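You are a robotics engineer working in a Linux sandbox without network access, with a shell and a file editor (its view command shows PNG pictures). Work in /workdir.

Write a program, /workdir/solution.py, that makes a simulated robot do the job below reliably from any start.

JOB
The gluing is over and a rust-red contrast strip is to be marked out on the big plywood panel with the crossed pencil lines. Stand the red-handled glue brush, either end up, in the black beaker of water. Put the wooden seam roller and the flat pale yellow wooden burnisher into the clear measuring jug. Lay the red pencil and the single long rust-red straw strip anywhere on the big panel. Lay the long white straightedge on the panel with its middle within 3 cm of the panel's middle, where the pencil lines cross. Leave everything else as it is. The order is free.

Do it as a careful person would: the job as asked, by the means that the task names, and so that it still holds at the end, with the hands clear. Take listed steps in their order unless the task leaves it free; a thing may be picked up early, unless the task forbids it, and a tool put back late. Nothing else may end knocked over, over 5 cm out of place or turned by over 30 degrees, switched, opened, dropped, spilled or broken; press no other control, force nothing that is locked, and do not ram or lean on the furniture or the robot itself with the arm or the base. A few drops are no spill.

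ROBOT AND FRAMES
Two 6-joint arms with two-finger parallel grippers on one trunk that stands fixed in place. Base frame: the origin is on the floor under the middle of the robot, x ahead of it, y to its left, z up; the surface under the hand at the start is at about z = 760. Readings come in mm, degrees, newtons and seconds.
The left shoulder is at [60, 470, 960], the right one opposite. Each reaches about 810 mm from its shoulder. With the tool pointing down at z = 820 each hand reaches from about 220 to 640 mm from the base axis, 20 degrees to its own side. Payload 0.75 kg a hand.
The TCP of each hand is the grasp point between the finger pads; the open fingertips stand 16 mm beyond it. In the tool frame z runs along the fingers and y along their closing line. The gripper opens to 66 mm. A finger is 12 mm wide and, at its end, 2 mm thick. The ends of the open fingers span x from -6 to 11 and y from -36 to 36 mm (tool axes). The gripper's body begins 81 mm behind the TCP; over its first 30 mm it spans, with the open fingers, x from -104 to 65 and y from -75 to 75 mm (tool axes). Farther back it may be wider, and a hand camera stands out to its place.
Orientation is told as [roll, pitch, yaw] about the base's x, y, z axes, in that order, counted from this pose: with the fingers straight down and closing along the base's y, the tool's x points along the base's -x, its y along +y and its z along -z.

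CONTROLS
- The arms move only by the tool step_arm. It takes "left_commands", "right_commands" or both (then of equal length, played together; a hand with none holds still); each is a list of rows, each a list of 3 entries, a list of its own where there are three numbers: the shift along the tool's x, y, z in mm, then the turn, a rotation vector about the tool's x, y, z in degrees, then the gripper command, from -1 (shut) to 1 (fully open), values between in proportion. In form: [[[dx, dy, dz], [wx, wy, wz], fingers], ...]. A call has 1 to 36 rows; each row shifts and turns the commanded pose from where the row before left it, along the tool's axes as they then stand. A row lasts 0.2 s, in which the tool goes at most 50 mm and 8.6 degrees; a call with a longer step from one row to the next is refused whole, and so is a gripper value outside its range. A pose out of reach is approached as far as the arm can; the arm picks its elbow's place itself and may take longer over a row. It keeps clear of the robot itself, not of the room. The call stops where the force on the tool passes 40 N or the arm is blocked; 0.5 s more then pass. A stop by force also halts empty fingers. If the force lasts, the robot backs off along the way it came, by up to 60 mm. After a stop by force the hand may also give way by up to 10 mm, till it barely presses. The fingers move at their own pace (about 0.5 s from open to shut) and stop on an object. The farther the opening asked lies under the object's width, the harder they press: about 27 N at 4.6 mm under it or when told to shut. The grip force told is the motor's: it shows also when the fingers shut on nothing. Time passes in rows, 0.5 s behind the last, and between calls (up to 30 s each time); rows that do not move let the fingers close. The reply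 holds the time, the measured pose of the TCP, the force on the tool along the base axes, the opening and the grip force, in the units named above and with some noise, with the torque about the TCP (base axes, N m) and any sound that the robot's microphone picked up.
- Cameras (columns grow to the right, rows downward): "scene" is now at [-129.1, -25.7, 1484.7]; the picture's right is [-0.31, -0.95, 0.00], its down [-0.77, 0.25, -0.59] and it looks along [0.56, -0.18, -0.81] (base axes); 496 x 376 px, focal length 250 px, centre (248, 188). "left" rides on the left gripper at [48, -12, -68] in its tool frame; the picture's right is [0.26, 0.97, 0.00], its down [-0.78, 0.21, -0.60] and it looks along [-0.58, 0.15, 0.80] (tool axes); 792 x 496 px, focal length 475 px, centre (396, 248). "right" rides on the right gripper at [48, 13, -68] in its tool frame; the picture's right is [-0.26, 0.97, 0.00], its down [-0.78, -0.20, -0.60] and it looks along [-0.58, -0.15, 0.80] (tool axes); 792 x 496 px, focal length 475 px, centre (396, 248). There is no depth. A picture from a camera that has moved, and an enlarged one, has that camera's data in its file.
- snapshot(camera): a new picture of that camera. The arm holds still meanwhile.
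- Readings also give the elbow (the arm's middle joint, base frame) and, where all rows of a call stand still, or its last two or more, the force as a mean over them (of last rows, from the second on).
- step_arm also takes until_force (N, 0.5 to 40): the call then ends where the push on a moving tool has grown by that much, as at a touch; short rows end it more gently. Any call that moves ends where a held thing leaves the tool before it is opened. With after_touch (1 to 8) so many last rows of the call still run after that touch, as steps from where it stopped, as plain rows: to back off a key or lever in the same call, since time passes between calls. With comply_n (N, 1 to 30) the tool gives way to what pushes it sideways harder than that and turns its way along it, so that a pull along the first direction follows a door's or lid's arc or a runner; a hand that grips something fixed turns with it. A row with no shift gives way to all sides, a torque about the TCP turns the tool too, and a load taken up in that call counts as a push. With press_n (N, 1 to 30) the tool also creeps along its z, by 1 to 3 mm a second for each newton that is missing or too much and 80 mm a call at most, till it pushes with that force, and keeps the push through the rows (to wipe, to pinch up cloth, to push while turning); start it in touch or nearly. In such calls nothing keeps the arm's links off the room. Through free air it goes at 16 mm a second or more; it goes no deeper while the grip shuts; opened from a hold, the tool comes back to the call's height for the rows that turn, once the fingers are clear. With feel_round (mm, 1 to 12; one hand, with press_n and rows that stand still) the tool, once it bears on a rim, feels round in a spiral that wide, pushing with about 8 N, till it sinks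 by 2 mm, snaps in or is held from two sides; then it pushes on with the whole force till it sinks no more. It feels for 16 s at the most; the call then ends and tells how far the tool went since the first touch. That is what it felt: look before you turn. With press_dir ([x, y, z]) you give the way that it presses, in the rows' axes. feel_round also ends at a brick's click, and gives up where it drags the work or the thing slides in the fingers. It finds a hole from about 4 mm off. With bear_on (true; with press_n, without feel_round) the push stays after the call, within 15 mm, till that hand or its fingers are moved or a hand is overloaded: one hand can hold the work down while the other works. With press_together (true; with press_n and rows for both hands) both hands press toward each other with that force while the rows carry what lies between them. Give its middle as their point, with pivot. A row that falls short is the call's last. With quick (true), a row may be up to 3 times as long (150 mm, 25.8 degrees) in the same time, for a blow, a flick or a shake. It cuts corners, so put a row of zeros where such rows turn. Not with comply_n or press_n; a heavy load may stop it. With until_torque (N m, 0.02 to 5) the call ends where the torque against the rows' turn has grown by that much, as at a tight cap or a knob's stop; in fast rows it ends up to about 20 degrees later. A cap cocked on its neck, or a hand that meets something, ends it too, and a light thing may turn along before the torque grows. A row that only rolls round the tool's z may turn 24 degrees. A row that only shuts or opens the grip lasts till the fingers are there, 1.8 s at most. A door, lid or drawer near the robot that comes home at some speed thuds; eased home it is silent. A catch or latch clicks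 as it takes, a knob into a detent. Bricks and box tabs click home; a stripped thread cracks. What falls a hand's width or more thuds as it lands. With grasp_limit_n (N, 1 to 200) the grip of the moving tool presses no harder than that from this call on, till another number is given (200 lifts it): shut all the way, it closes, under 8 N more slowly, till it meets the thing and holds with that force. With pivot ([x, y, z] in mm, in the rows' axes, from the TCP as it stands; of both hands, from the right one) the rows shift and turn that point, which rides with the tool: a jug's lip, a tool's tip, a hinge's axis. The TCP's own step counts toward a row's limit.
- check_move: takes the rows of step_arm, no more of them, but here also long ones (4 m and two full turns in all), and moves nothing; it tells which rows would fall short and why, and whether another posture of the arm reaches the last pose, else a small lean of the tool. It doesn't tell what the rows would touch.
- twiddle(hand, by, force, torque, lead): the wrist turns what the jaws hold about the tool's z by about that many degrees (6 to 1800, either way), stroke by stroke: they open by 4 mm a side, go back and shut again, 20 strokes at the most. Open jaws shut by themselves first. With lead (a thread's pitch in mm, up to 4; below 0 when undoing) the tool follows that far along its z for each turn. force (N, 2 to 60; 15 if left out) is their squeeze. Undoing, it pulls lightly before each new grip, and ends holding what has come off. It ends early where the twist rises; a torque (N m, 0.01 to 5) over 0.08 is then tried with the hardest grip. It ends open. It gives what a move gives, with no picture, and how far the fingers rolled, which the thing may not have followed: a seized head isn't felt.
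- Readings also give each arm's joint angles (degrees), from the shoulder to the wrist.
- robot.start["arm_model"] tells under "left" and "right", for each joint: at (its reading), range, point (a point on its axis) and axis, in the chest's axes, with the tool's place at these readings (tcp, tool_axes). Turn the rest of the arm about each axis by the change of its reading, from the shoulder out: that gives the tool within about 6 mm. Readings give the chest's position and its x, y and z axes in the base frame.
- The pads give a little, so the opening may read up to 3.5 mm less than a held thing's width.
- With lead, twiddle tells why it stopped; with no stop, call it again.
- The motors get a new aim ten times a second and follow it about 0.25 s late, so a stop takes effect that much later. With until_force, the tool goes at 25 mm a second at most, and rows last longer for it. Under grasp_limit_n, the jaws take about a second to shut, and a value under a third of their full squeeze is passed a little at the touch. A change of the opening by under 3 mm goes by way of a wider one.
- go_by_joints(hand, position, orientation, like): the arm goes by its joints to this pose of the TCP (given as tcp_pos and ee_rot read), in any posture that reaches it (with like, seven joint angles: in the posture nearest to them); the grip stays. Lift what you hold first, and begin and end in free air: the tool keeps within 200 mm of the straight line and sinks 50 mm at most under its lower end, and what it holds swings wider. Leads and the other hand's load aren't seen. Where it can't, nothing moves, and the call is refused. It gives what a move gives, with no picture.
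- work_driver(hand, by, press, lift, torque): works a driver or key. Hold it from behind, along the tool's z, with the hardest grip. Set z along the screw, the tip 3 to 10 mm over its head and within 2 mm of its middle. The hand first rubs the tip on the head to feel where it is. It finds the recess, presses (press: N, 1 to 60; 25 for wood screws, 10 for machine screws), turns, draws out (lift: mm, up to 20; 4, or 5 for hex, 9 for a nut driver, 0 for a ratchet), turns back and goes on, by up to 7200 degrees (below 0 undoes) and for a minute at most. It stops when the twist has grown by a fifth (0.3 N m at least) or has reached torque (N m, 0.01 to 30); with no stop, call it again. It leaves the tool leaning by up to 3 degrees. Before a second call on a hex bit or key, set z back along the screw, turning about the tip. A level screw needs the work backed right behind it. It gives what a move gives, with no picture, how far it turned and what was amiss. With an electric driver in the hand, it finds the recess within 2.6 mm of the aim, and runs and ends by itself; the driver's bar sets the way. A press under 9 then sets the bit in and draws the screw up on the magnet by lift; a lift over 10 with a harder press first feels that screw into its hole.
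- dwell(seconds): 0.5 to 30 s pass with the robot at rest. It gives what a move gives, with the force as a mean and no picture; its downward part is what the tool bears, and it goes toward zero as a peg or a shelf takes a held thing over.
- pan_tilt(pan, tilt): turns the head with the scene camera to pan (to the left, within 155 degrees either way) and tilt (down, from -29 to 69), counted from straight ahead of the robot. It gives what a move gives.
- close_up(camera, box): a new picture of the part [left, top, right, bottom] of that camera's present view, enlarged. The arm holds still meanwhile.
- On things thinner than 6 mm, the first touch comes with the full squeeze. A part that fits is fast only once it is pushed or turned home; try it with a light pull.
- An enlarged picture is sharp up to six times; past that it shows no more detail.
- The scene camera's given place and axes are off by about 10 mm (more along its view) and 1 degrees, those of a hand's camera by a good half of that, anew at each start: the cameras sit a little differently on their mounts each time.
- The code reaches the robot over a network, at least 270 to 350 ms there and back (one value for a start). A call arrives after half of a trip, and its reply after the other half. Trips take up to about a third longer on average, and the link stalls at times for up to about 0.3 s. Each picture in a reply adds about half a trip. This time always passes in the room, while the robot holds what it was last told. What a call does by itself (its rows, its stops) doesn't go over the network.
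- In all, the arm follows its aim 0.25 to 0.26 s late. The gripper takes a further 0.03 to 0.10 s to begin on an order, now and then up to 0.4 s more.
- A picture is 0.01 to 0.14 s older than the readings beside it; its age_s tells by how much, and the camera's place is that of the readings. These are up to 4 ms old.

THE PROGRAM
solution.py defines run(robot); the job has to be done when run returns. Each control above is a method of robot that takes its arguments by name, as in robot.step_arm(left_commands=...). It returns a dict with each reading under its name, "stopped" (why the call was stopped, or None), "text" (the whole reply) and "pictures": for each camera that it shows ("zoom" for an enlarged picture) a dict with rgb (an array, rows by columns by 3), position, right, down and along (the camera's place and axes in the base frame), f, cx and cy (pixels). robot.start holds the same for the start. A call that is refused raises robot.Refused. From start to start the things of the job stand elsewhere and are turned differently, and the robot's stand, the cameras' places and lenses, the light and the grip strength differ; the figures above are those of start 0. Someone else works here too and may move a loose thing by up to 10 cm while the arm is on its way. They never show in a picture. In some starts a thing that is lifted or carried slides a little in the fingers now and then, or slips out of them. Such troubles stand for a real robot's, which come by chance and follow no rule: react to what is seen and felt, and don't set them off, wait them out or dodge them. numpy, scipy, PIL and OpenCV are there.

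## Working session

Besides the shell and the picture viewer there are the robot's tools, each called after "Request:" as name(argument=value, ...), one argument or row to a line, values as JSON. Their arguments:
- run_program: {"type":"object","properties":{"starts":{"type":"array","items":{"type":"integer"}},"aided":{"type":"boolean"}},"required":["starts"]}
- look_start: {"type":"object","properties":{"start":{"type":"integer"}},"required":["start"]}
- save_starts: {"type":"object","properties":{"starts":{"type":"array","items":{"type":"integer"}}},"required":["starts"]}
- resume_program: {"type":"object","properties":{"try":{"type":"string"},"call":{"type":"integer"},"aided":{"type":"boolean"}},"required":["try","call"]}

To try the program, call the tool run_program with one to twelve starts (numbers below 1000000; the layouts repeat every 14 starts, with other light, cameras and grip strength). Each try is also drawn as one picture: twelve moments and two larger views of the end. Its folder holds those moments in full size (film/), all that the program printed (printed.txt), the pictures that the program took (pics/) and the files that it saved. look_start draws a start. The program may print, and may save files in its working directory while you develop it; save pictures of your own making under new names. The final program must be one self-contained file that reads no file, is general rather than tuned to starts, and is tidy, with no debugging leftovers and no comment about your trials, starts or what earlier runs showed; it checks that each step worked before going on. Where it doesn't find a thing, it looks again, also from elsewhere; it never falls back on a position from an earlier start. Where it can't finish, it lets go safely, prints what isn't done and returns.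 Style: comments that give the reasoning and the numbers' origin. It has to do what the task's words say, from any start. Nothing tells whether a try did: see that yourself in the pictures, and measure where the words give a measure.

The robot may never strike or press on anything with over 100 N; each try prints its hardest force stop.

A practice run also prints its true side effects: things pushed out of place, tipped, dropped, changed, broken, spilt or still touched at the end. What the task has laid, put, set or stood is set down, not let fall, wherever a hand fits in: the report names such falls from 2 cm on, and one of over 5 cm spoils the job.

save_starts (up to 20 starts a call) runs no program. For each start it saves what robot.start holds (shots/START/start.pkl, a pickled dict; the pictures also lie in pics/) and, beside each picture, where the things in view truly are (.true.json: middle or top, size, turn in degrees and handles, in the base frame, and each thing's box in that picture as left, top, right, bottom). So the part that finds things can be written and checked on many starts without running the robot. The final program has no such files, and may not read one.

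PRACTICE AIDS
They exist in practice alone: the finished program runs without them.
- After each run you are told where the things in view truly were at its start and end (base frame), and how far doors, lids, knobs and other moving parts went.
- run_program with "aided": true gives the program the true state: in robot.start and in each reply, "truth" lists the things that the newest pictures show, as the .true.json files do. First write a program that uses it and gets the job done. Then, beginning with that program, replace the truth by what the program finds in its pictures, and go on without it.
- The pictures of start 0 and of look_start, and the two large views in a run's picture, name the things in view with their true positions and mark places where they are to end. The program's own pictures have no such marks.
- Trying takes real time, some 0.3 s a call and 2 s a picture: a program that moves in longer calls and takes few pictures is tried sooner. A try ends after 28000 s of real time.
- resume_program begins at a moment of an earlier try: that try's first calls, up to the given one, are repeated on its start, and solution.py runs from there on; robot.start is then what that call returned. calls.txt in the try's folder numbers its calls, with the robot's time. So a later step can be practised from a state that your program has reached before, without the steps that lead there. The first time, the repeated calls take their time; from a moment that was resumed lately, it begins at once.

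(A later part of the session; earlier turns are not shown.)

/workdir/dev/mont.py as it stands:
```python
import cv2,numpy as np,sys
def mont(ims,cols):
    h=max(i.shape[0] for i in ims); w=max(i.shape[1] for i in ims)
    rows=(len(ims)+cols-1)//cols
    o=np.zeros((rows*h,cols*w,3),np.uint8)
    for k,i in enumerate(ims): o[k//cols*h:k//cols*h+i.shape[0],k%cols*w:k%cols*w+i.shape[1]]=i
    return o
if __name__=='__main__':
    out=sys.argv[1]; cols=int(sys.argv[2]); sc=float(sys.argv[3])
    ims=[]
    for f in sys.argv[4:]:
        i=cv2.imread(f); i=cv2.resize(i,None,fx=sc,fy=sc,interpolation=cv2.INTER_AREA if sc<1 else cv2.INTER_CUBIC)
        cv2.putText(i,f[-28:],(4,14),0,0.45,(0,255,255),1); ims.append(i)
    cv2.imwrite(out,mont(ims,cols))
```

```bash
cd /workdir; cat src/g_job.py
```

```text
# ---------------------------------------------------------------- the job

VESSEL_FOR = {ROLLER: JUG, BURNISHER: JUG, BRUSH: BEAKER}
# The tools are cleared off first. Of the things to be laid, the longer need the more room.
ORDER = [ROLLER, BURNISHER, BRUSH, STRAIGHTEDGE, STRAW, PENCIL]
MOST_TRIES = 9                 # for each thing
VESSEL_SEEN = 0.22             # a vessel's circles score 0.3 to 0.5, chance likenesses under 0.15


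class Job:
    def __init__(self, robot):
        self.arm = arm = Arm(robot)
        withdraw_left_hand(robot)
        arm.swing(arm.joints(*PARKED))
        for pan, tilt in ((-12, 48), (-20, 52), (-4, 44)):     # the first centres the right arm's reach
            self.scene = Scene(robot, pan, tilt)
            views = self.scene.survey()
            self.panel = self.scene.find_panel(views, levelling=True)
            if self.panel:
                break
        else:
            raise Setback('the panel is not to be seen')
        calibration = Calibration(arm, [self.scene.view(view.picture) for view in views])
        calibration.run()
        arm.swing(arm.joints(*PARKED))
        self.hand_views = [arm.view(shot) for shot in calibration.shots]
        self.things, self.clutter = {}, np.zeros((0, 3))       # what lies on the bench, as last seen
        self.held = None           # the grasp on what is in the hand
        self.above = None          # the free pose from which the hand has gone down among things
        self.tries = dict.fromkeys(KINDS, 0)
        self.moved = dict.fromkeys(KINDS, 0)       # in what order; of two things the one moved later lies on top
        self.doubted = None        # the last thing that the hand camera did not see where the head had
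        self.fallen = set()        # what has slipped out is set down anew, wherever it has landed

    # ------------------------------------------------------------ looking

    def space(self, without=None):
        # The straw is too flat to be in the fingers' way.
        points = [thin_out(thing.hull(), 5) for kind, thing in self.things.items() if kind not in (without, STRAW)]
        points += [part for vessel in (JUG, BEAKER) if vessel.xy is not None
                   for part in (vessel.points(), vessel.content_points())]
        return Space(self.arm, self.panel, np.concatenate(points + [self.clutter]))

    def look(self):
        """Finds everything afresh; for what the head camera misses, the hand goes looking."""
        if length(self.arm.pose[0] - PARKED[0]) > 30:
            self.travel(*PARKED)
        views = self.scene.survey()
        self.panel = self.scene.find_panel(views) or self.panel
        loose = [kind for kind in ORDER if kind not in JUG.contents and kind not in BEAKER.contents]
        for vessel in (JUG, BEAKER):
            self.locate(vessel, views)
        last, self.things = self.things, find_things([without_vessels(view) for view in views], self.panel, loose)
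        note('things', [[k, t.score] for k, t in self.things.items()])
        self.clutter = find_clutter(views, self.hand_views, self.panel, self.things.values(), (JUG, BEAKER))
        for kind in loose:
            if self.tries[kind] >= MOST_TRIES:
                continue
            if kind is STRAW:
                found = self.look_for_straw(views, last.get(STRAW))
            else:
                found = (kind in self.things or self.look_for(kind)
                         or kind in VESSEL_FOR and self.look_into(VESSEL_FOR[kind], kind))
            if not found:
                self.tries[kind] += MOST_TRIES / 2     # so that the search is not made for ever
        self.clutter = find_clutter(views, self.hand_views, self.panel, self.things.values(), (JUG, BEAKER))

    def locate(self, vessel, views):
        xy, score = vessel.find([views])
        if score < VESSEL_SEEN:
            self.hand_views = list(self.look_round())
            xy, score = max((vessel.find([[view]]) for view in self.hand_views), key=lambda found: found[1])
        note('vessel', vessel, xy, score)
        if score < VESSEL_SEEN:
            raise Setback('the %s is not to be seen' % vessel.name)
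        before, vessel.xy = vessel.xy, xy
        for thing in vessel.contents.values():
            thing.middle[:2] += xy - before
        if vessel is JUG and (before is None or length(xy - before) > 10):
            vessel.spout = vessel.find_spout(views + self.hand_views)

    def look_from(self, p, R):
        self.travel(p, R)
        self.arm.grip(FULL_OPENING)
        return self.arm.view(self.arm.shoot())

    def look_round(self):
        for p, *orientation in Calibration.POSES:
            yield self.look_from(np.array(p, float), pointing(*orientation))

    def look_for(self, kind):
        """Whether the hand camera finds the thing on the bench, and again from straight above."""
        kinds = {kind}.union(*(pair for pair in LOOK_ALIKES if kind in pair))
        for view in self.look_round():
            thing = find_things([without_vessels(view)], self.panel, kinds).get(kind)
            note('look for', kind, thing and thing.score)
            if thing:
                # What stands in a vessel seems to lie somewhere else in each view.
                thing = refine(thing, [self.look_from(*plan_view(self.space(), thing.middle))], self.panel)
                note('again', thing.score)
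                if thing.score > FOUND:
                    self.things[kind] = thing
                    return True
        return False

    def look_for_straw(self, views, last):
        """Whether it is found from end to end, if need be with the hand camera's help."""
        straw = trace_straw([views], self.panel)
        if straw is None and any(self.on_straw(kind) for kind in self.things):
            return True            # its outline will do till it is uncovered
        guess = self.things.pop(STRAW, last)
        halves = guess.at(np.array([-70, 70])) if guess else []
        more = chain((self.look_from(*plan_view(self.space(), half)) for half in halves), self.look_round())
        viewpoints = [views]
        while straw is None and (view := next(more, None)):
            viewpoints.append([view])
            straw = trace_straw(viewpoints, self.panel)
        note('straw', len(viewpoints), straw and [straw.middle, straw.yaw, self.panel.inset(straw.hull()).min()])
        if straw:
            self.things[STRAW] = straw
        return straw is not None

    def look_into(self, vessel, kind):
        """Whether the thing stands in the vessel, as seen from above and from the head."""
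        middle = at_height(vessel.xy, vessel.rim - 20)
        views = [self.look_from(*plan_view(self.space(), middle))]
        self.travel(*PARKED)
        views.append(self.scene.look(middle, 170))
        thing = find_standing(kind, vessel, views)
        if thing.score < 0.4:      # it may be seen end-on, or be hidden by what else is in there
            note('unsure', kind, thing.score)
            views.append(self.look_from(*plan_view(self.space(), middle, views)))
            self.travel(*PARKED)
            thing = find_standing(kind, vessel, views)
        note('standing', kind, thing.score, thing.middle - at_height(vessel.xy, 0))
        if thing.score > 0.2:      # what is not there scores about 0
            vessel.contents[kind] = thing
        return kind in vessel.contents

    def has_stayed(self, vessel):
        """Whether the head still sees the vessel where it was; if the hand hides it, the hand steps aside."""
        for aside in (False, True):
            if aside:
                self.travel(*PARKED)
            view = self.arm.hide_from(self.scene.look(at_height(vessel.xy, TABLE + 40), 220))
            xy, score = vessel.find([[view]], vessel.xy - 60, vessel.xy + 60)
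            note('vessel', vessel, xy - vessel.xy, score)
            if score > VESSEL_SEEN:
                if length(xy - vessel.xy) < 3:
                    return True
                self.locate(vessel, [view])
                return False
        self.locate(vessel, self.scene.survey())
        return False

    def is_done(self, kind):
        if kind in VESSEL_FOR:
            return kind in VESSEL_FOR[kind].contents
        thing = self.things.get(kind)
        if thing is None or kind in self.fallen:
            return False
        if kind is STRAIGHTEDGE:       # 30 mm are allowed, and its middle is known to about 5
            return length(thing.middle[:2] - self.panel.middle) < 20
        if kind is STRAW and self.tries[kind] < 3 and min(map(self.from_straw, KINDS)) < -2:
            return False           # an end propped on something is worth another pinch or two
        return self.panel.inset(thing.hull()).min() > -3

    def from_straw(self, kind):
        """How far the thing is from the straw as seen from above; below 0 if they cross."""
        if kind is STRAW or not {kind, STRAW} <= set(self.things):
            return FAR
        return Space(self.arm, self.panel, self.things[STRAW].hull()).thing_room(self.things[kind], flat=True)

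    def on_straw(self, kind):
        """Whether the thing lies on a straw that has yet to be moved."""
        return self.moved[kind] >= self.moved[STRAW] and self.from_straw(kind) < 1 and not self.is_done(STRAW)

    # ------------------------------------------------------------ choosing

    def plan_laying(self, thing, **grasps):
        """Clear of the other things, and of the places that longer ones will need."""
        space = self.space(thing.kind)
        taken = [np.zeros((0, 3))] + [other.hull() for kind, other in self.things.items() if kind is not thing.kind]
        if thing.kind in (PENCIL, STRAW):
            for kind in ORDER[ORDER.index(STRAIGHTEDGE):ORDER.index(thing.kind)]:
                if kind in self.things and not self.is_done(kind):
                    later = plan_laying(self.space(kind), self.things[kind], np.concatenate(taken), anywhere=True)
                    taken.append(later.goal.hull())
        return plan_laying(space, thing, np.concatenate(taken), **grasps)

    def plan(self, thing):
        vessel = VESSEL_FOR.get(thing.kind)
        if vessel is None:
            return self.plan_laying(thing)
        space = self.space(thing.kind)
        direct = plan_standing(space, thing, vessel)
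        note('direct', thing.kind, direct.room, direct.x)
        if direct.room >= GOOD or self.tries[thing.kind] > MOST_TRIES - 2:
            return direct
        # It may lie badly for the grasp that would suit the vessel; then it is first laid down anew.
        best = plan_standing(space, thing, vessel, anywhere=True)
        turning = self.plan_laying(thing, then=best.grasp)
        note('ideal', best.room, best.x, 'turning', turning.room)
        turning.room = min(turning.room, best.room - 1)
        return turning if turning.room > direct.room else direct

    def choose(self):
        """The next thing to do, or None."""
        plans = []
        covering = [kind for kind in ORDER if self.on_straw(kind) and self.tries[kind] < MOST_TRIES]
        for kind in ORDER:
            thing = self.things.get(kind)
            if thing and (kind in covering or not self.is_done(kind)) and self.tries[kind] < MOST_TRIES:
                if kind is STRAW and covering:
                    continue
                plans.append(self.plan(thing))
                note('plan', kind, plans[-1].room, plans[-1].x)
                # The roller's wheel is hard to get past a burnisher that is already in the jug.
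                if plans[-1].room >= (LEAST + 1 if kind is ROLLER else GOOD):
                    break
        return max((plan for plan in plans if plan.room >= LEAST), key=lambda plan: plan.room, default=None)

    # ------------------------------------------------------------ moving things

    def travel(self, p, R):
        self.rise()
        space = self.space(self.held and self.held.kind)
        self.arm.swing(*space.route(self.arm.joints(p, R), self.held))

    def hover(self, p, R, height):
        """To that height above a pose. The last of the way is downward, which takes up the joints' play."""
        self.travel(p + (height + 12) * UP, R)
        self.above = (p + (height + 6) * UP, R)
        self.arm.slide(p + height * UP, R)
        note('hover', self.arm.pose[0] - p - height * UP)

    def descend(self, p, R, *heights):
        for height in heights:
            miss = self.arm.slide(p + height * UP, R)
            note('miss', height, miss)
            if miss[2] > 9:        # more than friction explains
                raise Setback('something is in the way')

    def rise(self):
        """Back up from among the things, the way the hand came."""
        above, self.above = self.above, None
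        if above:
            self.arm.slide(*above, free=False)

    def pinch(self, p, R):
        """Takes up the straw: the tips touch the bench lightly, and fold it into a ridge between them."""
        arm = self.arm
        before = arm.push
        # Each step more presses the tips on by about 3.5 N.
        arm.creep(p, R, 1.5, lambda height: height < 4 and arm.push > before + 3)
        # A hard pinch would kink it, so the force is only raised while the tips stick on the bench.
        for force in (5, 9, 15, 25):
            arm.grip(0, grasp_limit_n=force)
            note('pinch', force, arm.opening)
            if arm.opening < 4:
                break

    def correction(self, thing, grasp):
        """From just above, the hand sees more exactly where the thing is, and if it has been moved."""
        # The straw is not searched along its length, as a twist in it looks like an end.
        seen = refine(thing, [self.arm.view(self.arm.shoot())], self.panel, share=0.2, slide=thing.kind is not STRAW)
        along, across, _ = (grasp.tool(seen)[0] - grasp.tool(thing)[0]) @ thing.axes
        note('seen', thing.kind, seen.score, along, across, wrap(seen.yaw - thing.yaw))
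        in_line = seen.score > 0.25 and abs(across) < 7 and abs(wrap(seen.yaw - thing.yaw)) < 8
        if not (in_line and abs(along) < 12):
            # Glare can mislead this camera; the head is believed if it finds the same place again.
            doubted, self.doubted = self.doubted, thing
            if not (doubted and doubted.kind is thing.kind and length(doubted.middle - thing.middle) < 3):
                raise Setback('the %s is not where it was seen' % thing.kind.name)
            along, across = 0, across * in_line
        self.doubted = None
        # The hand sees one end at most, so it has little say along the thing.
        return at_height(thing.axes[:2, :2] @ [np.clip(along, -3, 3), across], 0)

    def over_straws(self, thing, grasp):
        """By how much to raise the grasp so that the tips do not sweep up a straw along with the thing.

        They meet the floor up to 2 mm sooner than reckoned, and a wedge's thin end runs on
        unseen for some 40 mm. The tips still have to get below the thing's middle.
        """
        flat = self.clutter[self.clutter[:, 2] < self.panel.floor(self.clutter) + 8]
        if STRAW in self.things:
            flat = np.r_[flat, self.things[STRAW].hull()]
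        if thing.kind is STRAW or length(flat[:, :2] - grasp.tool(thing)[0][:2]).min(initial=np.inf) > 60:
            return 0.0
        return max(min(0.42 * thing.kind.thickness, 4) - grasp.tips_above_floor(thing, self.panel, grasp.opening), 0)

    def pick(self, plan):
        arm, grasp, thing, kind = self.arm, plan.grasp, plan.thing, plan.thing.kind
        self.tries[kind] += 1
        p, R = grasp.tool(thing)
        arm.grip(grasp.opening)
        self.hover(p, R, HOVER - 10)
        raised = self.over_straws(thing, grasp)
        p = p + self.correction(thing, grasp) + raised * UP
        note('over', raised)
        self.descend(p, R, 14, 6)
        if kind is STRAW:
            self.pinch(p, R)
        else:
            if raised:             # friction can make a single move overshoot by 2 mm
                arm.creep(p, R, 1.0, lambda height: height < 1)
            else:
                arm.slide(p, R, free=False)
            note('miss', 0, arm.pose[0] - p)
            arm.grip(0, grasp_limit_n=200)
            note('shut', arm.pose[0] - p)
        note('grip', arm.opening, grasp.width)
        # Folded, the straw is about 1.5 thick. The pads give by up to 3.5 mm, and the other things taper.
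        least, most = (0.6, 6) if kind is STRAW else (0.5 * grasp.width - 1, grasp.width + 5)
        if not least < arm.opening < most:
            arm.grip(grasp.opening, grasp_limit_n=200)
            raise Setback('the fingers did not close on the %s' % kind.name)
        self.held = grasp
        self.moved[kind] = max(self.moved.values()) + 1
        self.above = (plan_lift(self.space(kind), grasp, p, R), R)
        self.rise()
        self.check_grip()

    def check_grip(self):
        """Raises if the thing is gone. Else notes how it is held now, and tells if that has changed."""
        arm, before = self.arm, self.held
        if arm.opening < 0.6:
            self.held = None
            self.fallen.add(before.kind)
            raise Setback('the %s slipped out' % before.kind.name)
        if before.kind not in VESSEL_FOR:
            return False
        p, R = arm.pose
        views = [arm.view(arm.shoot(), masked=False), arm.hide_from(self.scene.look(before.load(p, R).middle, 130))]
        now = find_grasp(before, p, R, views)
        slid = length(now.load(p, R).hull() - before.load(p, R).hull()).max()
        note('slid', slid, arm.opening)
        if slid > 6:
            self.held = now
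        return slid > 6

    def let_go(self):
        self.arm.grip(self.held.width + 2 * LET_GO, grasp_limit_n=200)
        self.held = None

    def lay(self, plan):
        arm, kind = self.arm, plan.thing.kind
        p, R = plan.grasp.tool(plan.goal)
        self.hover(p, R, HOVER + kind.droop - 10)
        self.check_grip()
        self.descend(p, R, 20, 8)
        arm.slide(p - UP, R, free=False)
        note('miss', 0, arm.pose[0] - p)
        if arm.opening < 0.6:
            self.check_grip()
        self.let_go()
        self.fallen.discard(kind)
        self.things[kind] = plan.goal
        self.rise()

    def stand(self, plan):
        arm, kind, vessel = self.arm, plan.thing.kind, plan.vessel
        p, R = plan.grasp.tool(plan.goal)
        top = vessel.content_points()[:, 2].max(initial=vessel.rim)
        rise = top + 15 - plan.goal.hull()[:, 2].min()
        self.hover(p, R, rise)
        if not self.has_stayed(vessel):
            raise Setback('the %s is no longer where it was' % vessel.name)
        if not self.above:
            self.hover(p, R, rise)
        if self.check_grip():
            raise Setback('the %s slid in the fingers' % kind.name)
        self.descend(p, R, rise - 40, 0.4 * rise, 12)
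        arm.slide(p, R, free=False)
        note('miss', 0, arm.pose[0] - p)
        self.let_go()
        del self.things[kind]
        # First back along the fingers, so that they do not lift it again.
        self.above = (p - 35 * R[:, 2] + 60 * UP, R)
        arm.slide(p - 35 * R[:, 2], R, mm=8, free=False)
        if not self.look_into(vessel, kind):
            raise Setback('the %s is not to be seen in the %s' % (kind.name, vessel.name))

    def put(self, plan):
        """Takes the thing in the hand to its goal; after a slide or a setback by a new plan."""
        thing, vessel = plan.thing, plan.vessel
        for attempt in range(6):
            try:
                if attempt == 5:       # back where it came from
                    plan = Plan(thing, self.held, thing, [LEAST])
                elif attempt or self.held is not plan.grasp:
                    if vessel and attempt < 3:
                        plan = plan_standing(self.space(thing.kind), thing, vessel, self.held)
                    if not vessel or attempt >= 3 or plan.room < LEAST:
                        plan = self.plan_laying(thing, held=self.held)
                    note('replan', plan.room, plan.x)
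                if plan.room >= LEAST:
                    return self.stand(plan) if plan.vessel else self.lay(plan)
            except Setback as setback:
                if not self.held:
                    raise
                note('SETBACK', setback)
                self.arm.dwell()
                self.check_grip()
        raise Setback('there is nowhere to put the %s' % thing.kind.name)

    def set_down(self):
        """The last resort: lowers what is held as far as there is room under it, and lets go."""
        p, R = self.arm.pose
        space = self.space(self.held.kind)
        places = p - np.arange(0, 500, 2)[:, None] * UP
        load = self.held.load(places, R)
        hull = load.hull()
        room = np.minimum.reduce([space.hand_room(places, R, 0, self.arm.opening), space.thing_room(load),
                                  (hull[..., 2] - self.panel.floor(hull)).min(-1)])
        self.above = self.above or (p, R)
        try:
            self.arm.slide(places[np.argmax(room < 1)], R, free=False)
        finally:
            self.let_go()

    def step(self):
        """Looks, and moves one thing. Tells whether there was one to move."""
        if self.held:
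            self.set_down()
        self.look()
        plan = self.choose()
        if plan:
            try:
                self.pick(plan)
            except Setback:
                if not self.held:      # once it is in the hand, it has to be put somewhere
                    raise
            self.put(plan)
        return plan is not None

    def finish(self):
        if self.held:
            self.set_down()
        self.travel(*PARKED)


def note(*a):
    pass


def run(robot):
    job = None
    try:
        job = Job(robot)
        for _ in range(30):            # a job without setbacks takes eight or nine steps
            try:
                if not job.step():
                    break
            except Setback as setback:
                print('Looking again:', setback)
                note('SETBACK', setback)
        job.finish()
    except Setback as setback:
        print('Giving up:', setback)
    left = [kind.name for kind in ORDER if not (job and job.is_done(kind))]
    print('Not done: ' + ', '.join(left) if left else 'All six things are in their places.')
```

```bash
cd /workdir; cat src/e_space.py src/f_plan.py
```

```text
# ---------------------------------------------------------------- what is in the way

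def foreground(view, panel):
    """Pixels that show neither the bare dark bench nor bare plywood."""
    r, g, b = blur(view.rgb, 0.8).transpose(2, 0, 1)
    top = np.maximum(r, b)
    inset = panel.inset(along_ray(view.place, view.ray(np.stack(np.indices(r.shape)[::-1], -1)), PANEL))
    bench = (inset < 8) & ((top < 45) | (top < 125) & (np.abs(r - b) < 0.25 * top + 8))
    plywood = (inset > -12) & (r - b > 0.05 * r) & (g - b < 0.135 * (r + 60)) & (r - g < 0.3 * r + 10)
    return ~(bench | plywood)


def find_clutter(views, hand_views, panel, things, vessels):
    """Points on everything else that stands or lies on the bench.

    Such things fill all the space that the pictures leave them: a place is free once any
    camera sees bare bench or plywood through it.
    """
    masks = []
    for view in views:
        mask = foreground(view, panel).astype(np.uint8)
        for thing in things:
            for piece in thing.pieces():
                cv2.fillConvexPoly(mask, view.outline(piece), 0)
                cv2.polylines(mask, [view.outline(piece)], True, 0, 11)
        masks.append(mask)
    judges = list(zip(views, masks)) + [(view, foreground(view, panel).astype(np.uint8)) for view in hand_views]
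    grid = Grid((BENCH_EDGE + 30, BENCH_LOW[1]), BENCH_HIGH, 3)
    floor = panel.floor(grid.xy)
    taken = grid.drape(views, floor, masks)[0][..., 0] > 0.5
    for vessel in vessels:
        taken &= length(grid.xy - vessel.xy) > vessel.radii[1] + 8
    taken = ndimage.binary_opening(taken, np.ones((2, 1))) | ndimage.binary_opening(taken, np.ones((1, 2)))
    solid = [taken]
    generous = [(view, grow(mask, 1)) for view, mask in judges]
    for height in np.arange(7, 260, 6):
        taken = taken.copy()
        points = at_height(grid.xy[taken], floor[taken] + height)
        stays = np.ones(len(points), bool)
        for view, mask in generous:
            pixels = view.pixel(points)
            seen = view.margin(pixels) > 2
            stays[seen] &= mask[tuple(np.rint(pixels[seen]).astype(int).T[::-1])]
        taken[taken] = stays
        solid.append(taken)
    solid = np.array(solid)
    solid[0] &= grow(solid[1], 1) | (panel.inset(grid.xy) > 3)      # on the bench, mere glare has no height
    posts = []
    blobs, count = ndimage.label(grow(solid[7], 5))
    for blob in range(1, count + 1):
        cells = (blobs == blob) & solid[7]
        post = fit_post(grid.xy[cells].mean(0), judges) if cells.sum() > 60 else None
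        if post is not None:
            xy, radius, top = post
            # What the hull has behind it, as the scene camera sees it, was only its shadow.
            away = unit(bearing(xy - views[0].place[:2]))
            behind = np.clip((grid.xy - xy) @ away, 0, top - TABLE + 10)
            solid &= length(grid.xy - xy - behind[..., None] * away) > radius + 15
            rings = [(z, radius) for z in np.arange(top, TABLE, -9)] + [(top, radius * k) for k in (0.2, 0.5, 0.8)]
            posts += [at_height(xy + r * unit(np.arange(0, 360, 9)), z) for z, r in rings]
    level, row, column = np.nonzero(solid & ~ndimage.binary_erosion(solid))
    return np.concatenate(posts + [thin_out(at_height(grid.xy[row, column], floor[row, column] + 1 + 6 * level), 7)])


def fit_post(xy, judges):
    """Middle, radius and top of an upright round thing such as a stack of tape, if one fits the masks."""
    # Its contour: the far half of its top, its two sides, and the near half of its foot.
    angles = np.r_[np.linspace(-80, 80, 12), [-95] * 5, [95] * 5, np.linspace(110, 250, 8)]
    heights = np.r_[[1] * 12, np.tile(np.linspace(0.1, 0.9, 5), 2), [0] * 8]
    judges = [(view, blur(mask, 2)) for view, mask in judges if length(view.place[:2] - xy) > 110]

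    def match(x):
        total, weight = 0.0, 20.0
        for view, mask in judges:
            out = unit(bearing(x[:, :2] - view.place[:2])[:, None] + angles)
            inner, outer = (view.pixel(at_height(x[:, None, :2] + (x[:, 2, None, None] + step) * out,
                                                 TABLE + heights * x[:, 3:])) for step in (-4, 4))
            seen = np.minimum(view.margin(inner), view.margin(outer)) > 2
            total += ((sample(mask, inner) - sample(mask, outer)) * seen).sum(1)
            weight += seen.sum(1)
        return total / weight

    x = search(match, np.r_[xy - 45, 25, 40], np.r_[xy + 25, 65, 180], count=1000, restarts=2)
    taller = np.array([np.r_[x[:3], height] for height in range(40, 200, 2)])
    x = climb(match, taller[np.argmax(match(taller))], [2, 2, 1, 3], 5, 100)
    return (x[:2], x[2], TABLE + x[3]) if match(x[None])[0] > 0.4 else None


# The robot keeps its hand from its own stand's front edge (x, z) and from the arm's foot; found with check_move.
STAND_EDGE, FOOT_RADIUS = (152.0, 876.0), 122.0
FAR = 40.0                     # more room than this makes no difference


class Space:
    """Tells how much room, in mm, batches of poses leave to a cloud of obstacle points."""

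    def __init__(self, arm, panel, points):
        self.arm, self.panel, self.points = arm, panel, points

    def around(self, place, radius):
        """The same space, with only what is near; this makes searches quick."""
        return Space(self.arm, self.panel, self.points[length(self.points[:, :2] - place[:2]) < radius])

    def seen_from(self, p, R):
        return back(R).astype(np.float32) @ (self.points.T - p[..., None]).astype(np.float32)

    def hand_room(self, p, R, inner, outer):
        """For the hand with its fingers anywhere between two openings; the tips may touch the floor."""
        x, y, z = np.moveaxis(self.seen_from(p, R), -2, 0)
        inner, outer = np.float32(inner)[..., None] / 2, np.float32(outer)[..., None] / 2
        flare = np.clip((TIP - z) / 71, 0, 1)      # to 44 wide and 33 thick, 71 above the tip
        room = np.maximum.reduce([np.abs(x - 2.5 * (1 - flare)) - 6.5 - 15.5 * flare, inner - np.abs(y),
                                  np.abs(y) - outer - 3 - 30 * flare, z - TIP, -81 - z])
        for low, high in HAND_BOXES.tolist():
            room = np.minimum(room, np.maximum.reduce([np.abs(v - (a + b) / 2) - (b - a) / 2
                                                       for v, a, b in zip((x, y, z), low, high)]))
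        corners = spread_out(p, R, HAND_CORNERS)
        return np.minimum(room.min(-1, initial=FAR), (corners[..., 2] - self.panel.floor(corners)).min(-1) - 4)

    def arm_room(self, q):
        """For the joints (a degree counting as 3 mm), from the robot's body, and for the forearm, 38 in radius."""
        corners = spread_out(*forward(q)[:2], HAND_CORNERS)
        body = np.minimum((corners[..., ::2] - STAND_EDGE).max(-1),
                          length(corners[..., :2] - SHOULDER[:2]) - FOOT_RADIUS)
        # A stretched arm is stopped by its own friction now and then, so that is the last choice.
        bent = np.interp(q[..., 2], [LOWEST[2], STRETCHED - 9, STRETCHED, STRETCHED + 43], [3, 4.5, 10, FAR])
        room = np.minimum.reduce([3 * leeway(q) + 6, bent, body.min(-1) - self.arm.caution])
        elbow, wrist = forward(q + self.arm.errors[:6])[2:]
        tall = self.points[self.points[:, 2] > TABLE + 70][::3] - self.arm.errors[12:15]
        for share in (0, 0.15, 0.3, 0.5):
            place = wrist + share * (elbow - wrist)
            room = np.minimum(room, length(tall - place[..., None, :]).min(-1, initial=99) - 42)
        return np.minimum(room, FAR)

    def thing_room(self, thing, flat=False):
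        """For a thing; with `flat`, as seen from above."""
        s, across, up = np.moveaxis(self.seen_from(thing.middle, thing.axes), -2, 0)
        kind = thing.kind
        room = np.maximum(np.abs(s) - kind.half, np.abs(across - kind.spine_at(s)) - kind.half_width(s))
        return (room if flat else np.maximum(room, np.abs(up) - kind.thickness / 2)).min(-1, initial=FAR)

    def route(self, goal, grasp=None):
        """Joint stations from where the arm is to `goal`, as direct as leaves room."""
        arm = self.arm
        start = arm.q

        def room_at(q):
            p, R = arm.true_pose(q)
            room = np.minimum(self.hand_room(p, R, 0, arm.opening), self.arm_room(q) + 10)
            lows = spread_out(p, R, fingertips(arm.opening))
            if grasp:
                load = grasp.load(p - grasp.kind.droop * UP, R)
                room, lows = np.minimum(room, self.thing_room(load)), np.concatenate([lows, load.hull()], -2)
            return np.minimum(room, lows[..., 2].min(-1) - PANEL)

        def raised(q, rise, draw):
            p, R = arm.true_pose(q)
            return arm.joints(p + rise * UP + draw * at_height(unit(bearing(SHOULDER - p)), 0), R)

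        choices = [[]]
        for rise in (50, 100, 160, 230):
            for draw in (0, rise / 2):
                first, middle, last = (raised(q, rise, draw) for q in (start, (start + goal) / 2, goal))
                choices += [[middle], [first], [last], [first, last], [first, middle, last]]
        needed = min(25, room_at(np.array([start, goal])).min() - 3)
        best = (-np.inf, None)
        for vias in choices:
            stations = [start] + vias + [goal]
            path = np.array([q for a, b in zip(stations, stations[1:]) for q in arm.swing_path(a, b, 15)])
            room = room_at(path).min()
            if room >= needed:
                return stations[1:]
            best = max(best, (room, stations[1:]), key=lambda pair: pair[0])
        if best[0] < 5:
            raise Setback('there is no free way for the arm')
        return best[1]

# ---------------------------------------------------------------- plans

SLACK = 6.0                    # between each open finger and the thing, on the way down
LET_GO = 4.0                   # and when letting go
HOVER = 45.0                   # height above a grasp or a laying place from which the hand comes straight down
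ENOUGH, LEAST = 10.0, 3.0      # room that plans strive for, and the least they accept (the hand is true to 2 mm)
GOOD = 6.0                     # a plan with this much room is taken without weighing others


class Grasp:
    """The tool's place and axes in the frame of the thing that it holds."""

    def __init__(self, kind, place, axes, width):
        self.kind, self.place, self.axes, self.width = kind, place, axes, width
        self.opening = np.minimum(width + 2 * SLACK, FULL_OPENING)

    def tool(self, thing):
        return thing.middle + turned(thing.axes, self.place), thing.axes @ self.axes

    def load(self, p, R):
        axes = R @ back(self.axes)
        return Thing(self.kind, p - turned(axes, self.place), axes)

    def tips_above_floor(self, thing, panel, opening):
        tips = spread_out(*self.tool(thing), np.concatenate([fingertips(self.width), fingertips(opening)], -2))
        return (tips[..., 2] - np.where(panel.inset(tips) > -4, PANEL, TABLE)).min(-1)

    def room(self, space, thing, opening, rise=HOVER):
        """For hand and arm at this grasp of the thing, and on the way straight up from it."""
        p, R = self.tool(thing)
        rooms = [space.hand_room(p + z * UP, R, self.width, opening) for z in (0, 20)]
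        rooms += [space.arm_room(space.arm.joints(p + z * UP, R)) for z in (0, rise)]
        return np.minimum.reduce(rooms)


def find_grasp(grasp, p, R, views):
    """The grasp as the views show it now: between the flat pads a thing can slide and swing."""
    before = grasp.load(p, R)
    likeness = Likeness(grasp.kind, views, p)
    pads = p + R @ [2.5, 0, TIP - 4]

    def build(x):
        along, up, aside, swing = x.T
        swung = R @ rot('y', swing) @ R.T
        slid = before.middle + turned(before.axes, xyz(along, aside, up))
        return Thing(grasp.kind, pads + turned(swung, slid - pads), swung @ before.axes)

    def score(x):
        # A change has to earn its place: one of the sizes here costs 4 % of a perfect match.
        return likeness(build(x)) - 0.04 * length(x / [8, 4, 2, 6])

    tops = np.array([climb(score, np.zeros(4), [4, 2, 1, 3]), search(score, [-40, -8, -2, -80], [40, 8, 2, 80])])
    best = tops[np.argmax(score(tops))]
    now = build(best)
    note('held', best, likeness(build(np.array([best, 0 * best]))))
    return Grasp(grasp.kind, (p - now.middle) @ now.axes, now.axes.T @ R, grasp.width)


def grasping(space, thing, s, lean, flip, roll=0.0, anywhere=False):
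    """The fingers across a thing at `s`, their tips leaning toward its far end; and the room for that."""
    kind = thing.kind
    width = 2 * np.maximum(kind.half_width(s - 6), kind.half_width(s + 6))
    axes = rot('x', roll) @ pointing(180 * (np.asarray(flip) > 0), lean, 0)
    # The tips go down past its underside as far as the floor lets them, but stay 1.5 mm above
    # that, so as not to drag on it. Only for the straw they go right down.
    depth = min(kind.thickness / 2 + 3, 10)
    lower_corner = 6 * np.abs(np.sin(np.radians(lean)))
    higher_finger = width / 2 * np.abs(np.sin(np.radians(roll)))
    grasp = Grasp(kind, xyz(s, 0, lower_corner - higher_finger - depth) - axes @ [2.5, 0, TIP], axes, width)
    rise = np.maximum(1.5 * (kind is not STRAW) - grasp.tips_above_floor(thing, space.panel, grasp.opening), 0)
    grasp.place = grasp.place + rise[..., None] * UP
    bite = depth - rise + kind.thickness / 2       # how far the tips reach below its top
    # The fingers widen by 12 degrees a side; where they lean over a wider part they would close on that.
    flank = s - np.sign(lean) * (8 + depth * np.tan(np.radians(np.abs(lean) + 12)))
    room = np.minimum(ENOUGH + 3 * (bite - min(0.75 * kind.thickness, 18) + 2.5),
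                      ENOUGH + 4 - 2 * (kind.half_width(flank) - width / 2))
    return grasp, room if anywhere else np.minimum(room, grasp.room(space, thing, grasp.opening))


def merit(*rooms):
    """The tightest spot decides; the others count a little, so that the search can make headway."""
    rooms = np.minimum(np.broadcast_arrays(*rooms), ENOUGH + 4)
    return np.minimum(rooms.min(0), ENOUGH) + 0.2 * rooms.mean(0)


class Plan:
    """How to grasp a thing, where it is to go, and the least room left at either end."""

    def __init__(self, thing, grasp, goal, rooms, vessel=None):
        self.thing, self.grasp, self.goal, self.vessel = thing, grasp, goal, vessel
        self.room = np.minimum.reduce(np.broadcast_arrays(*rooms))


def plan_laying(space, thing, taken, held=None, then=None, anywhere=False):
    """To a place on the panel clear of the points `taken`, or for the straightedge to its middle.

    `held` is a grasp already made; `then` is one that has to be possible afterwards.
    With `anywhere`, the grasp need not be possible where the thing lies now.
    """
    kind, panel = thing.kind, space.panel
    here, there = space.around(thing.middle, 270), space.around(panel.middle, 330)
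    # It had better not lie on the flat straws of the marquetry, but it may.
    z = there.points[:, 2] - PANEL
    flat = Space(space.arm, panel, there.points[z < 16])
    ground = Space(space.arm, panel, np.concatenate([there.points[(z >= 16) & (z < 70)], taken]))
    reach = 6 if kind is STRAIGHTEDGE else 170

    def build(x):
        s, lean, flip, roll, dx, dy, yaw = x.T
        grasp, picking = (held, FAR) if held else grasping(here, thing, s, lean, flip, roll, anywhere)
        goal = Thing(kind, at_height(panel.middle + x[..., 4:6], PANEL + kind.thickness / 2), rot('z', thing.yaw + yaw))
        opening = grasp.width + 2 * LET_GO
        drop = np.maximum(-grasp.tips_above_floor(goal, panel, opening), 0)
        # A laid thing is given more room than the hand, as it may shift when it is let go.
        inset, free = panel.inset(goal.hull()).min(-1), ground.thing_room(goal)
        goal.middle = goal.middle + drop[..., None] * UP
        rooms = [picking, grasp.room(there, goal, opening), 0.7 * free, FAR if kind is STRAIGHTEDGE else 0.7 * inset]
        if then:
            rooms.append(then.room(there, goal, then.opening))
        # Near the middle and upright is the firmest grasp; a short carry is the safest.
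        cost = 0.05 * np.abs(s) + (0.12 if kind is STRAW else 0.03) * np.abs(lean) + 0.1 * np.abs(roll) + 0.1 * drop
        cost += 0.004 * np.abs(yaw) + 0.003 * length(goal.middle - thing.middle)
        cost += 0.02 * (FAR - free) + 0.15 * np.maximum(ENOUGH - flat.thing_room(goal), 0)
        if kind is STRAIGHTEDGE:       # turned, it sweeps over the bench; across the panel, it leaves the straw no room
            cost += 0.1 * np.hypot(dx, dy) + 0.1 * np.abs(yaw) + 0.08 * np.abs(wrap(goal.yaw - panel.angle, 180))
        if kind is STRAW:              # a kink from the pinch can throw its ends aside by some 40 mm
            cost += 0.12 * np.maximum(FAR - inset, 0) + 0.02 * (FAR - free)
        return Plan(thing, grasp, goal, rooms), merit(*rooms) - cost

    def best(most_roll):
        x = search(lambda x: build(x)[1], [kind.hold[0], -40, -1, -most_roll, -reach, -reach, -180],
                   [kind.hold[1], 40, 1, most_roll, reach, reach, 180], count=6000)
        plan = build(x)[0]
        plan.x = x
        return plan

    plan = best(14 * (kind is STRAIGHTEDGE))
    if plan.room < GOOD and not (held or anywhere or kind in (STRAIGHTEDGE, STRAW)):
        # Beside something tall, the hand has to lean away sideways; a round handle allows the most of that.
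        plan = max(plan, best(28 if kind is ROLLER else 18), key=lambda plan: plan.room)
    return plan


def plan_standing(space, thing, vessel, held=None, anywhere=False):
    """Into a vessel: down to its floor and leaning close to its wall, so that it has no way to fall."""
    kind, panel = thing.kind, space.panel
    here, there = space.around(thing.middle, 270), space.around(vessel.xy, 190)
    there = Space(space.arm, panel, there.points[there.points[:, 2] > vessel.floor + 15])
    contents = Space(space.arm, panel, vessel.content_points())

    def build(x):
        s, lean, flip, down, tilt, toward, spin, foot, aside, gap = x.T
        down = np.where(down > 0, 1, -1)
        grasp, picking = (held, FAR) if held else grasping(here, thing, s, lean * down, flip, anywhere=anywhere)
        goal = standing(kind, vessel, down, tilt, toward, spin, foot, aside, gap)
        hull = goal.hull()
        wall = np.where(hull[..., 2] < vessel.rim + 3,
                        vessel.radius(hull[..., 2]) - length(hull[..., :2] - vessel.xy), FAR)
        beside = [contents.thing_room(Thing(kind, goal.middle + z * UP, goal.axes)) for z in (0, 25, 55, 90)]
        # It does no harm if the thing brushes the wall or what is in there; only the hand must not.
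        rooms = [picking, wall.min(-1) + 5, np.minimum.reduce(beside) + 5,
                 grasp.room(there, goal, grasp.width + 2 * LET_GO, vessel.rim - vessel.floor + 20)]
        topple = np.where(hull[..., 2] > vessel.rim - 50, wall, FAR).min(-1)
        cost = 0.3 * gap + 0.1 * topple + 0.03 * np.abs(lean) + 0.015 * np.abs(s)
        if kind is not BURNISHER:      # the brush is steadiest bristles down; wheel up, the roller blocks the jug
            cost += 3 * (down < 0)
        if vessel is BEAKER:       # the hand should not hide it from the head
            cost += np.maximum(unit(toward) @ unit(bearing(vessel.xy)) + 0.3, 0)
        cost += 1.5 * (grasp.axes[..., 0, 0] * down > 0)      # the hand camera should see the lower end
        return Plan(thing, grasp, goal, rooms, vessel), merit(*rooms) - cost

    r = vessel.radii[0]
    x = search(lambda x: build(x)[1], [kind.hold[0], -10, -1, -1, 6, -180, -80, 8 - r, 12 - r, 0],
               [kind.hold[1], 40, 1, 1, 30, 180, 80, 0.6 * r, r - 12, 16], count=6000, restarts=6)
    plan = build(x)[0]
    plan.x = x
    return plan


def plan_lift(space, grasp, p, R):
    """Where to lift a thing to: straight up, unless it lies close under something tall or overhanging."""
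    lifts = at_height(np.r_[[[0, 0]], 25 * unit(np.arange(0, 360, 30))], HOVER + grasp.kind.droop)
    rooms = [np.minimum(space.hand_room(p + share * lifts, R, grasp.width, grasp.width),
                        space.thing_room(grasp.load(p + share * lifts, R))) for share in (0.6, 1)]
    room = np.minimum(*rooms)
    note('lift', room[0], room.max())
    return p + lifts[0 if room[0] >= LEAST else np.argmax(room)]


def plan_view(space, target, earlier=()):
    """A tool pose from which the hand camera sees the target past the fingers, as steeply as it can.

    It keeps about 40 degrees away from the lines of sight of the `earlier` views.
    """
    arm = space.arm

    def build(x):
        heading, lean, toward, sideways = x.T
        R = pointing(heading, lean, toward)
        ray = turned(R @ arm.mount[1], xyz(sideways, -0.25, 1))       # in the picture's upper, free part
        ray /= length(ray)[..., None]
        p = target - 320 * ray - R @ arm.mount[0]
        room = np.minimum(space.hand_room(p, R, 0, FULL_OPENING) - 20, space.arm_room(arm.joints(p, R)))
        alike = sum(np.maximum(0.7 - length(ray - sight / length(sight)), 0)
                    for sight in (target - view.place for view in earlier))
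        return (p, R), np.minimum(room, 15) - 10 * ray[..., 2] - np.abs(sideways) - 20 * alike

    return build(search(lambda x: build(x)[1], [-180, 0, -180, -0.4], [180, 45, 180, 0.4], 1500, 2))[0]
```

```bash
cd /workdir; ls runs | tail -20; ls runs/034_*148* 2>/dev/null | head -20; sed -n 1,140p src/d_things.py
```

```text
031_start132
032_start132
033_start114
033_start115
033_start116
033_start117
033_start118
033_start119
033_start120
033_start121
033_start122
033_start123
033_start124
033_start125
034_start120
034_start134
034_start140
034_start141
034_start148
034_start162
calls.txt
film
film.png
notes.txt
pics
printed.txt
rec.pkl
solution.py
src.py
state.pkl

# ---------------------------------------------------------------- finding the things

def tints(rgb):
    """How much each pixel has of each colour. Hue and saturation withstand shade and exposure."""
    r, g, b = blur(rgb, 0.6).transpose(2, 0, 1)
    hue = (g - b) / np.maximum(r - b, 1)       # 0 is red and 1 yellow; the plywood is at 0.37
    saturation = (r - b) / (r + 10)            # the plywood's is 0.2
    lit = ramp(r, 50, 90)
    yellowness = ramp((g - b) / (r + 60), 0.115, 0.155) * lit      # shadows on the plywood stay under this
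    return {'red': ramp(hue, 0.21, 0.15) * ramp(saturation, 0.25, 0.45) * lit,
            'rust': ramp(hue, 0.12, 0.19) * ramp(hue, 0.40, 0.33) * ramp(saturation, 0.28, 0.45) * lit,
            'beech': ramp(hue, 0.36, 0.44) * ramp(hue, 0.70, 0.60) * yellowness,
            'yellow': ramp(hue, 0.47, 0.57) * yellowness,
            'white': ramp(saturation, 0.12, 0.06) * ramp(saturation, -0.2, -0.12) * ramp(r, 110, 150)}


class Kind:
    """A long thing. Outlines are pairs of (mm along it from its middle, half width there)."""

    def __init__(self, name, thickness, flank, hold, outline, droop=0.0, **coloured):
        self.name, self.thickness = name, thickness
        self.hold = hold           # the stretch along it that is good to grip
        self.droop = droop         # how far its ends hang when it is carried
        self.flank = np.array(flank, float).T      # (mm along it, height of its near and of its far contour)
        self.outline = np.array(outline, float).T
        self.half = self.outline[0, -1]
        self.stations = np.linspace(-self.half, self.half, int(self.half / 4) * 2 + 1)
        self.spine = 0 * self.stations     # how far aside its middle line runs at each station
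        # For each colour, points that have it (weight 1) and points round it that do not (-1):
        # rows of place along and across, weight, and the outline's normal along and across.
        self.probes = {}
        for tint, edge in coloured.items():
            along, half = np.array(edge, float).T
            s = np.linspace(along[0] + 1, along[-1] - 1, int(np.clip(np.ptp(along) / 5, 3, 30)))
            w = np.interp(s, along, half)
            points = [(s, side * across, weight, 0, side) for side in (-1, 1)
                      for across, weight in ((0.3 * w, 1), (w - 1.2, 1), (w + 2, -1), (w + 5, -1))]
            points += [(along[end] + way * beyond, np.linspace(-0.6, 0.6, 4) * half[end], weight, way, 0)
                       for end, way in ((0, -1), (-1, 1)) for beyond, weight in ((-2, 1), (2.5, -1))]
            self.probes[tint] = np.concatenate([np.stack(np.broadcast_arrays(*p), 1) for p in points])

    def half_width(self, s):
        return np.interp(s, *self.outline)

    def contour_height(self, s, far):
        """How far above its middle its near or far contour runs in a slanting view."""
        stations, near_side, far_side = self.flank
        return np.where(far, np.interp(s, stations, far_side), np.interp(s, stations, near_side))

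    def spine_at(self, s):
        return np.interp(s, self.stations, self.spine) if self.spine.any() else 0.0

    def bend_to(self, spine):
        for probes in self.probes.values():
            probes[:, 1] += np.interp(probes[:, 0], self.stations, spine - self.spine)
        self.spine = spine


# Sizes as measured in the pictures. The brush runs from handle to bristles, the roller from
# handle to wheel (its wire frame included), the burnisher from its blunt to its pointed end.
BRUSH = Kind('glue brush', 8, [(0, -2.5, 2.5)], (-70, 25),
             [(-91, 3), (-22, 6.2), (30, 4.2), (44, 10), (91, 10.5)],
             red=[(-91, 3), (-22, 6.2), (30, 4.2), (44, 9.3)], yellow=[(67, 10), (91, 10)])
HANDLE = [(-74.5, 3), (-70.5, 10.5), (-27, 12.3), (-10, 11.5), (8, 10), (28.5, 7.5)]
ROLLER = Kind('seam roller', 26, [(44, -3.5, 3.5), (52, -9, 9), (68, -9, 9), (75, -3.5, 3.5)], (-61, 20),
              HANDLE + [(33, 8), (36, 25), (61, 25), (74.5, 19)],
              beech=HANDLE + [(31, 2), (42, 2), (45, 18), (74.5, 18)])
BURNISHER = Kind('burnisher', 9, [(0, -3, 3)], (-62, 50), [(-75, 10.5), (50, 12.7), (68, 8), (75, 2)],
                 yellow=[(-75, 10.5), (50, 12.7), (68, 8), (75, 2)])
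PENCIL = Kind('pencil', 7.5, [(0, -1.5, 1.5)], (-45, 45), [(-86, 3.8), (86, 3.8)],
              red=[(-63, 3.8), (73, 3.8)], beech=[(73, 3.5), (85, 1.5)])
STRAW = Kind('rust straw', 0.5, [(0, 0, 0)], (-25, 25), [(-140, 4.5), (140, 4.5)], 35,
             rust=[(-140, 4.5), (140, 4.5)])
STRAIGHTEDGE = Kind('straightedge', 8, [(0, 4, 4)], (-60, 60), [(-209, 20), (209, 20)],
                    white=[(-205, 20), (205, 20)])
KINDS = [ROLLER, BURNISHER, BRUSH, STRAIGHTEDGE, PENCIL, STRAW]
LOOK_ALIKES = [{BRUSH, PENCIL}, {ROLLER, BURNISHER}]
FOUND = 0.5                    # a thing's own outline scores 0.55 to 0.95, chance likenesses under 0.5


class Thing:
    """A thing's pose: its middle, and axes along it, across it and through its thickness."""

    def __init__(self, kind, middle, axes, score=1.0):
        self.kind, self.middle, self.axes, self.score = kind, middle, axes, score

    @property
    def yaw(self):
        return bearing(self.axes[..., 0])

    def at(self, s, across=0.0, up=0.0):
        return spread_out(self.middle, self.axes, xyz(s, across, up))

    def is_taken_for(self, other):
        """Whether the two look alike and would lie in each other, so that they are one thing."""
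        along, across, _ = np.abs((self.middle - other.middle) @ other.axes)
        return ({self.kind, other.kind} in LOOK_ALIKES and abs(wrap(self.yaw - other.yaw, 180)) < 10
                and along < 80 and across < 0.7 * (self.kind.half_width(0) + other.kind.half_width(0)))

    def pieces(self):
        """Its hull in four lengths, each of them about convex."""
        return np.array_split(self.hull().reshape(4, -1, 3), 4, axis=1)

    def hull(self):
        """Points on its four long edges; seen from the side, its ends are rounded."""
        kind, s = self.kind, self.kind.stations
        half = np.minimum(kind.thickness / 2, kind.thickness / 5 + kind.half - np.abs(s))
        return np.concatenate([self.at(s, kind.spine + a * kind.half_width(s), b * half)
                               for a in (-1, 1) for b in (-1, 1)], -2)


def resting(kind, xy, yaw, panel):
    """The thing as it lies there: on the bench, on the panel, or tipped over the panel's edge."""
    s = kind.stations
    flat = Thing(kind, at_height(xy, 0), rot('z', yaw))
    floor = np.max([panel.floor(flat.at(s, side * 0.5 * kind.half_width(s))) for side in (-1, 1)], 0)
    # It comes to rest on the line that clears the floor everywhere and holds its middle lowest.
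    slopes = np.array(sorted(np.linspace(-0.15, 0.15, 61), key=abs))
    heights = (floor - slopes[:, None] * s).max(1)
    i = np.argmin(heights.round(2))
    return Thing(kind, at_height(xy, heights[i] + kind.thickness / 2), flat.axes @ rot('y', -np.degrees(slopes[i])))


def probe_points(probes, poses, heights):
    """Where the probes lie for each of a batch of poses (x, y, yaw)."""
    x = poses[:, None]
    return at_height(x[..., :2] + probes[:, :1] * unit(x[..., 2]) + probes[:, 1:2] * unit(x[..., 2] + 90), heights)


def refine(thing, views, panel, share=0.8, slide=True):
    """Fits the outline to the views. If they show less than that share of it, it scores the lower."""
    kind = thing.kind
    start = np.r_[thing.middle[:2], thing.yaw]
    parts = []
    for tint, probes in kind.probes.items():
        points = thing.at(probes[:, 0], probes[:, 1])
        seen = np.array([view.margin(view.pixel(points)) > 4 for view in views])
        probes, points = probes[seen.any(0)], points[seen.any(0)]
        sources = []
```

```bash
cd /workdir; grep -n -i "brush" runs/034_start148/notes.txt | head -20; grep -n -i "brush" runs/034_start162/notes.txt | head; grep -n -A14 "plan glue brush" runs/034_start148/notes.txt | head -60; cat dev/pics.py; ls runs/034_start148/pics | tail -60 | tr '\n' ' '
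```

```text
3:46 things [[straw 0.92] [straight 0.88] [burnishe 0.87] [brush 0.87] [pencil 0.84] [roller 0.77]]
26:73 things [[straw 0.91] [straight 0.88] [brush 0.87] [burnishe 0.87] [pencil 0.84] [roller 0.80]]
61:122 things [[straw 0.91] [brush 0.87] [burnishe 0.87] [straight 0.86] [pencil 0.84]]
86:158 things [[straw 0.91] [brush 0.87] [straight 0.86] [pencil 0.84]]
88:158 direct brush 10.0 [-21 -0.22 -0.97 0.30 8.1 86 41 5.2 -8.2 0.00]
89:158 plan brush 10.0 [-21 -0.22 -0.97 0.30 8.1 86 41 5.2 -8.2 0.00]
91:162 seen brush 0.98 -0.10 -0.16 -0.02
108:187 standing brush 0.60 [-8.7 25 845]
3:46 things [[straw 0.91] [straight 0.88] [brush 0.87] [burnishe 0.86] [pencil 0.83] [roller 0.75]]
26:73 things [[straw 0.90] [straight 0.88] [brush 0.87] [burnishe 0.87] [pencil 0.83] [roller 0.78]]
59:118 things [[straw 0.90] [straight 0.88] [brush 0.87] [burnishe 0.87] [pencil 0.83]]
93:167 things [[straw 0.90] [brush 0.87] [straight 0.87] [pencil 0.83]]
95:167 direct brush 10.0 [-24 -0.01 -0.84 0.47 17.6 102 18.3 -6.2 -8.4 0.00]
96:167 plan brush 10.0 [-24 -0.01 -0.84 0.47 17.6 102 18.3 -6.2 -8.4 0.00]
98:171 seen brush 0.85 0.20 0.47 -0.10
115:196 standing brush 0.68 [-6.7 27 845]
"""python pics.py run cols scale call..."""
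import sys; sys.path.insert(0,'/workdir/dev')
import rec,cv2,numpy as np
from mont import mont
L=rec.load(sys.argv[1]); sc=float(sys.argv[3]); ims=[]
for i in map(int,sys.argv[4:]):
    p=list(rec.unpack(L[i][2])['pictures'].values())[0]; im=np.ascontiguousarray(p['rgb'][...,::-1]); k=sc*496/im.shape[0]
    im=cv2.resize(im,None,fx=k,fy=k,interpolation=cv2.INTER_AREA if k<1 else cv2.INTER_CUBIC); cv2.putText(im,str(i),(4,16),0,.6,(0,255,255),1); ims.append(im)
cv2.imwrite('/workdir/view/a.png',mont(ims,int(sys.argv[2])))
216_zoom.json 216_zoom.png 217_zoom.json 217_zoom.png 218_zoom.json 218_zoom.png 219_zoom.json 219_zoom.png 220_zoom.json 220_zoom.png 221_zoom.json 221_zoom.png 222_zoom.json 222_zoom.png 227_right.json 227_right.png 242_zoom.json 242_zoom.png 243_zoom.json 243_zoom.png 244_zoom.json 244_zoom.png 245_zoom.json 245_zoom.png 246_zoom.json 246_zoom.png 247_zoom.json 247_zoom.png 252_right.json 252_right.png 272_zoom.json 272_zoom.png 273_zoom.json 273_zoom.png 274_zoom.json 274_zoom.png 275_zoom.json 275_zoom.png 276_zoom.json 276_zoom.png 277_zoom.json 277_zoom.png 281_right.json 281_right.png 285_right.json 285_right.png 300_zoom.json 300_zoom.png 301_zoom.json 301_zoom.png 302_zoom.json 302_zoom.png 303_zoom.json 303_zoom.png 304_zoom.json 304_zoom.png 305_zoom.json 305_zoom.png 309_right.json 309_right.png 
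```

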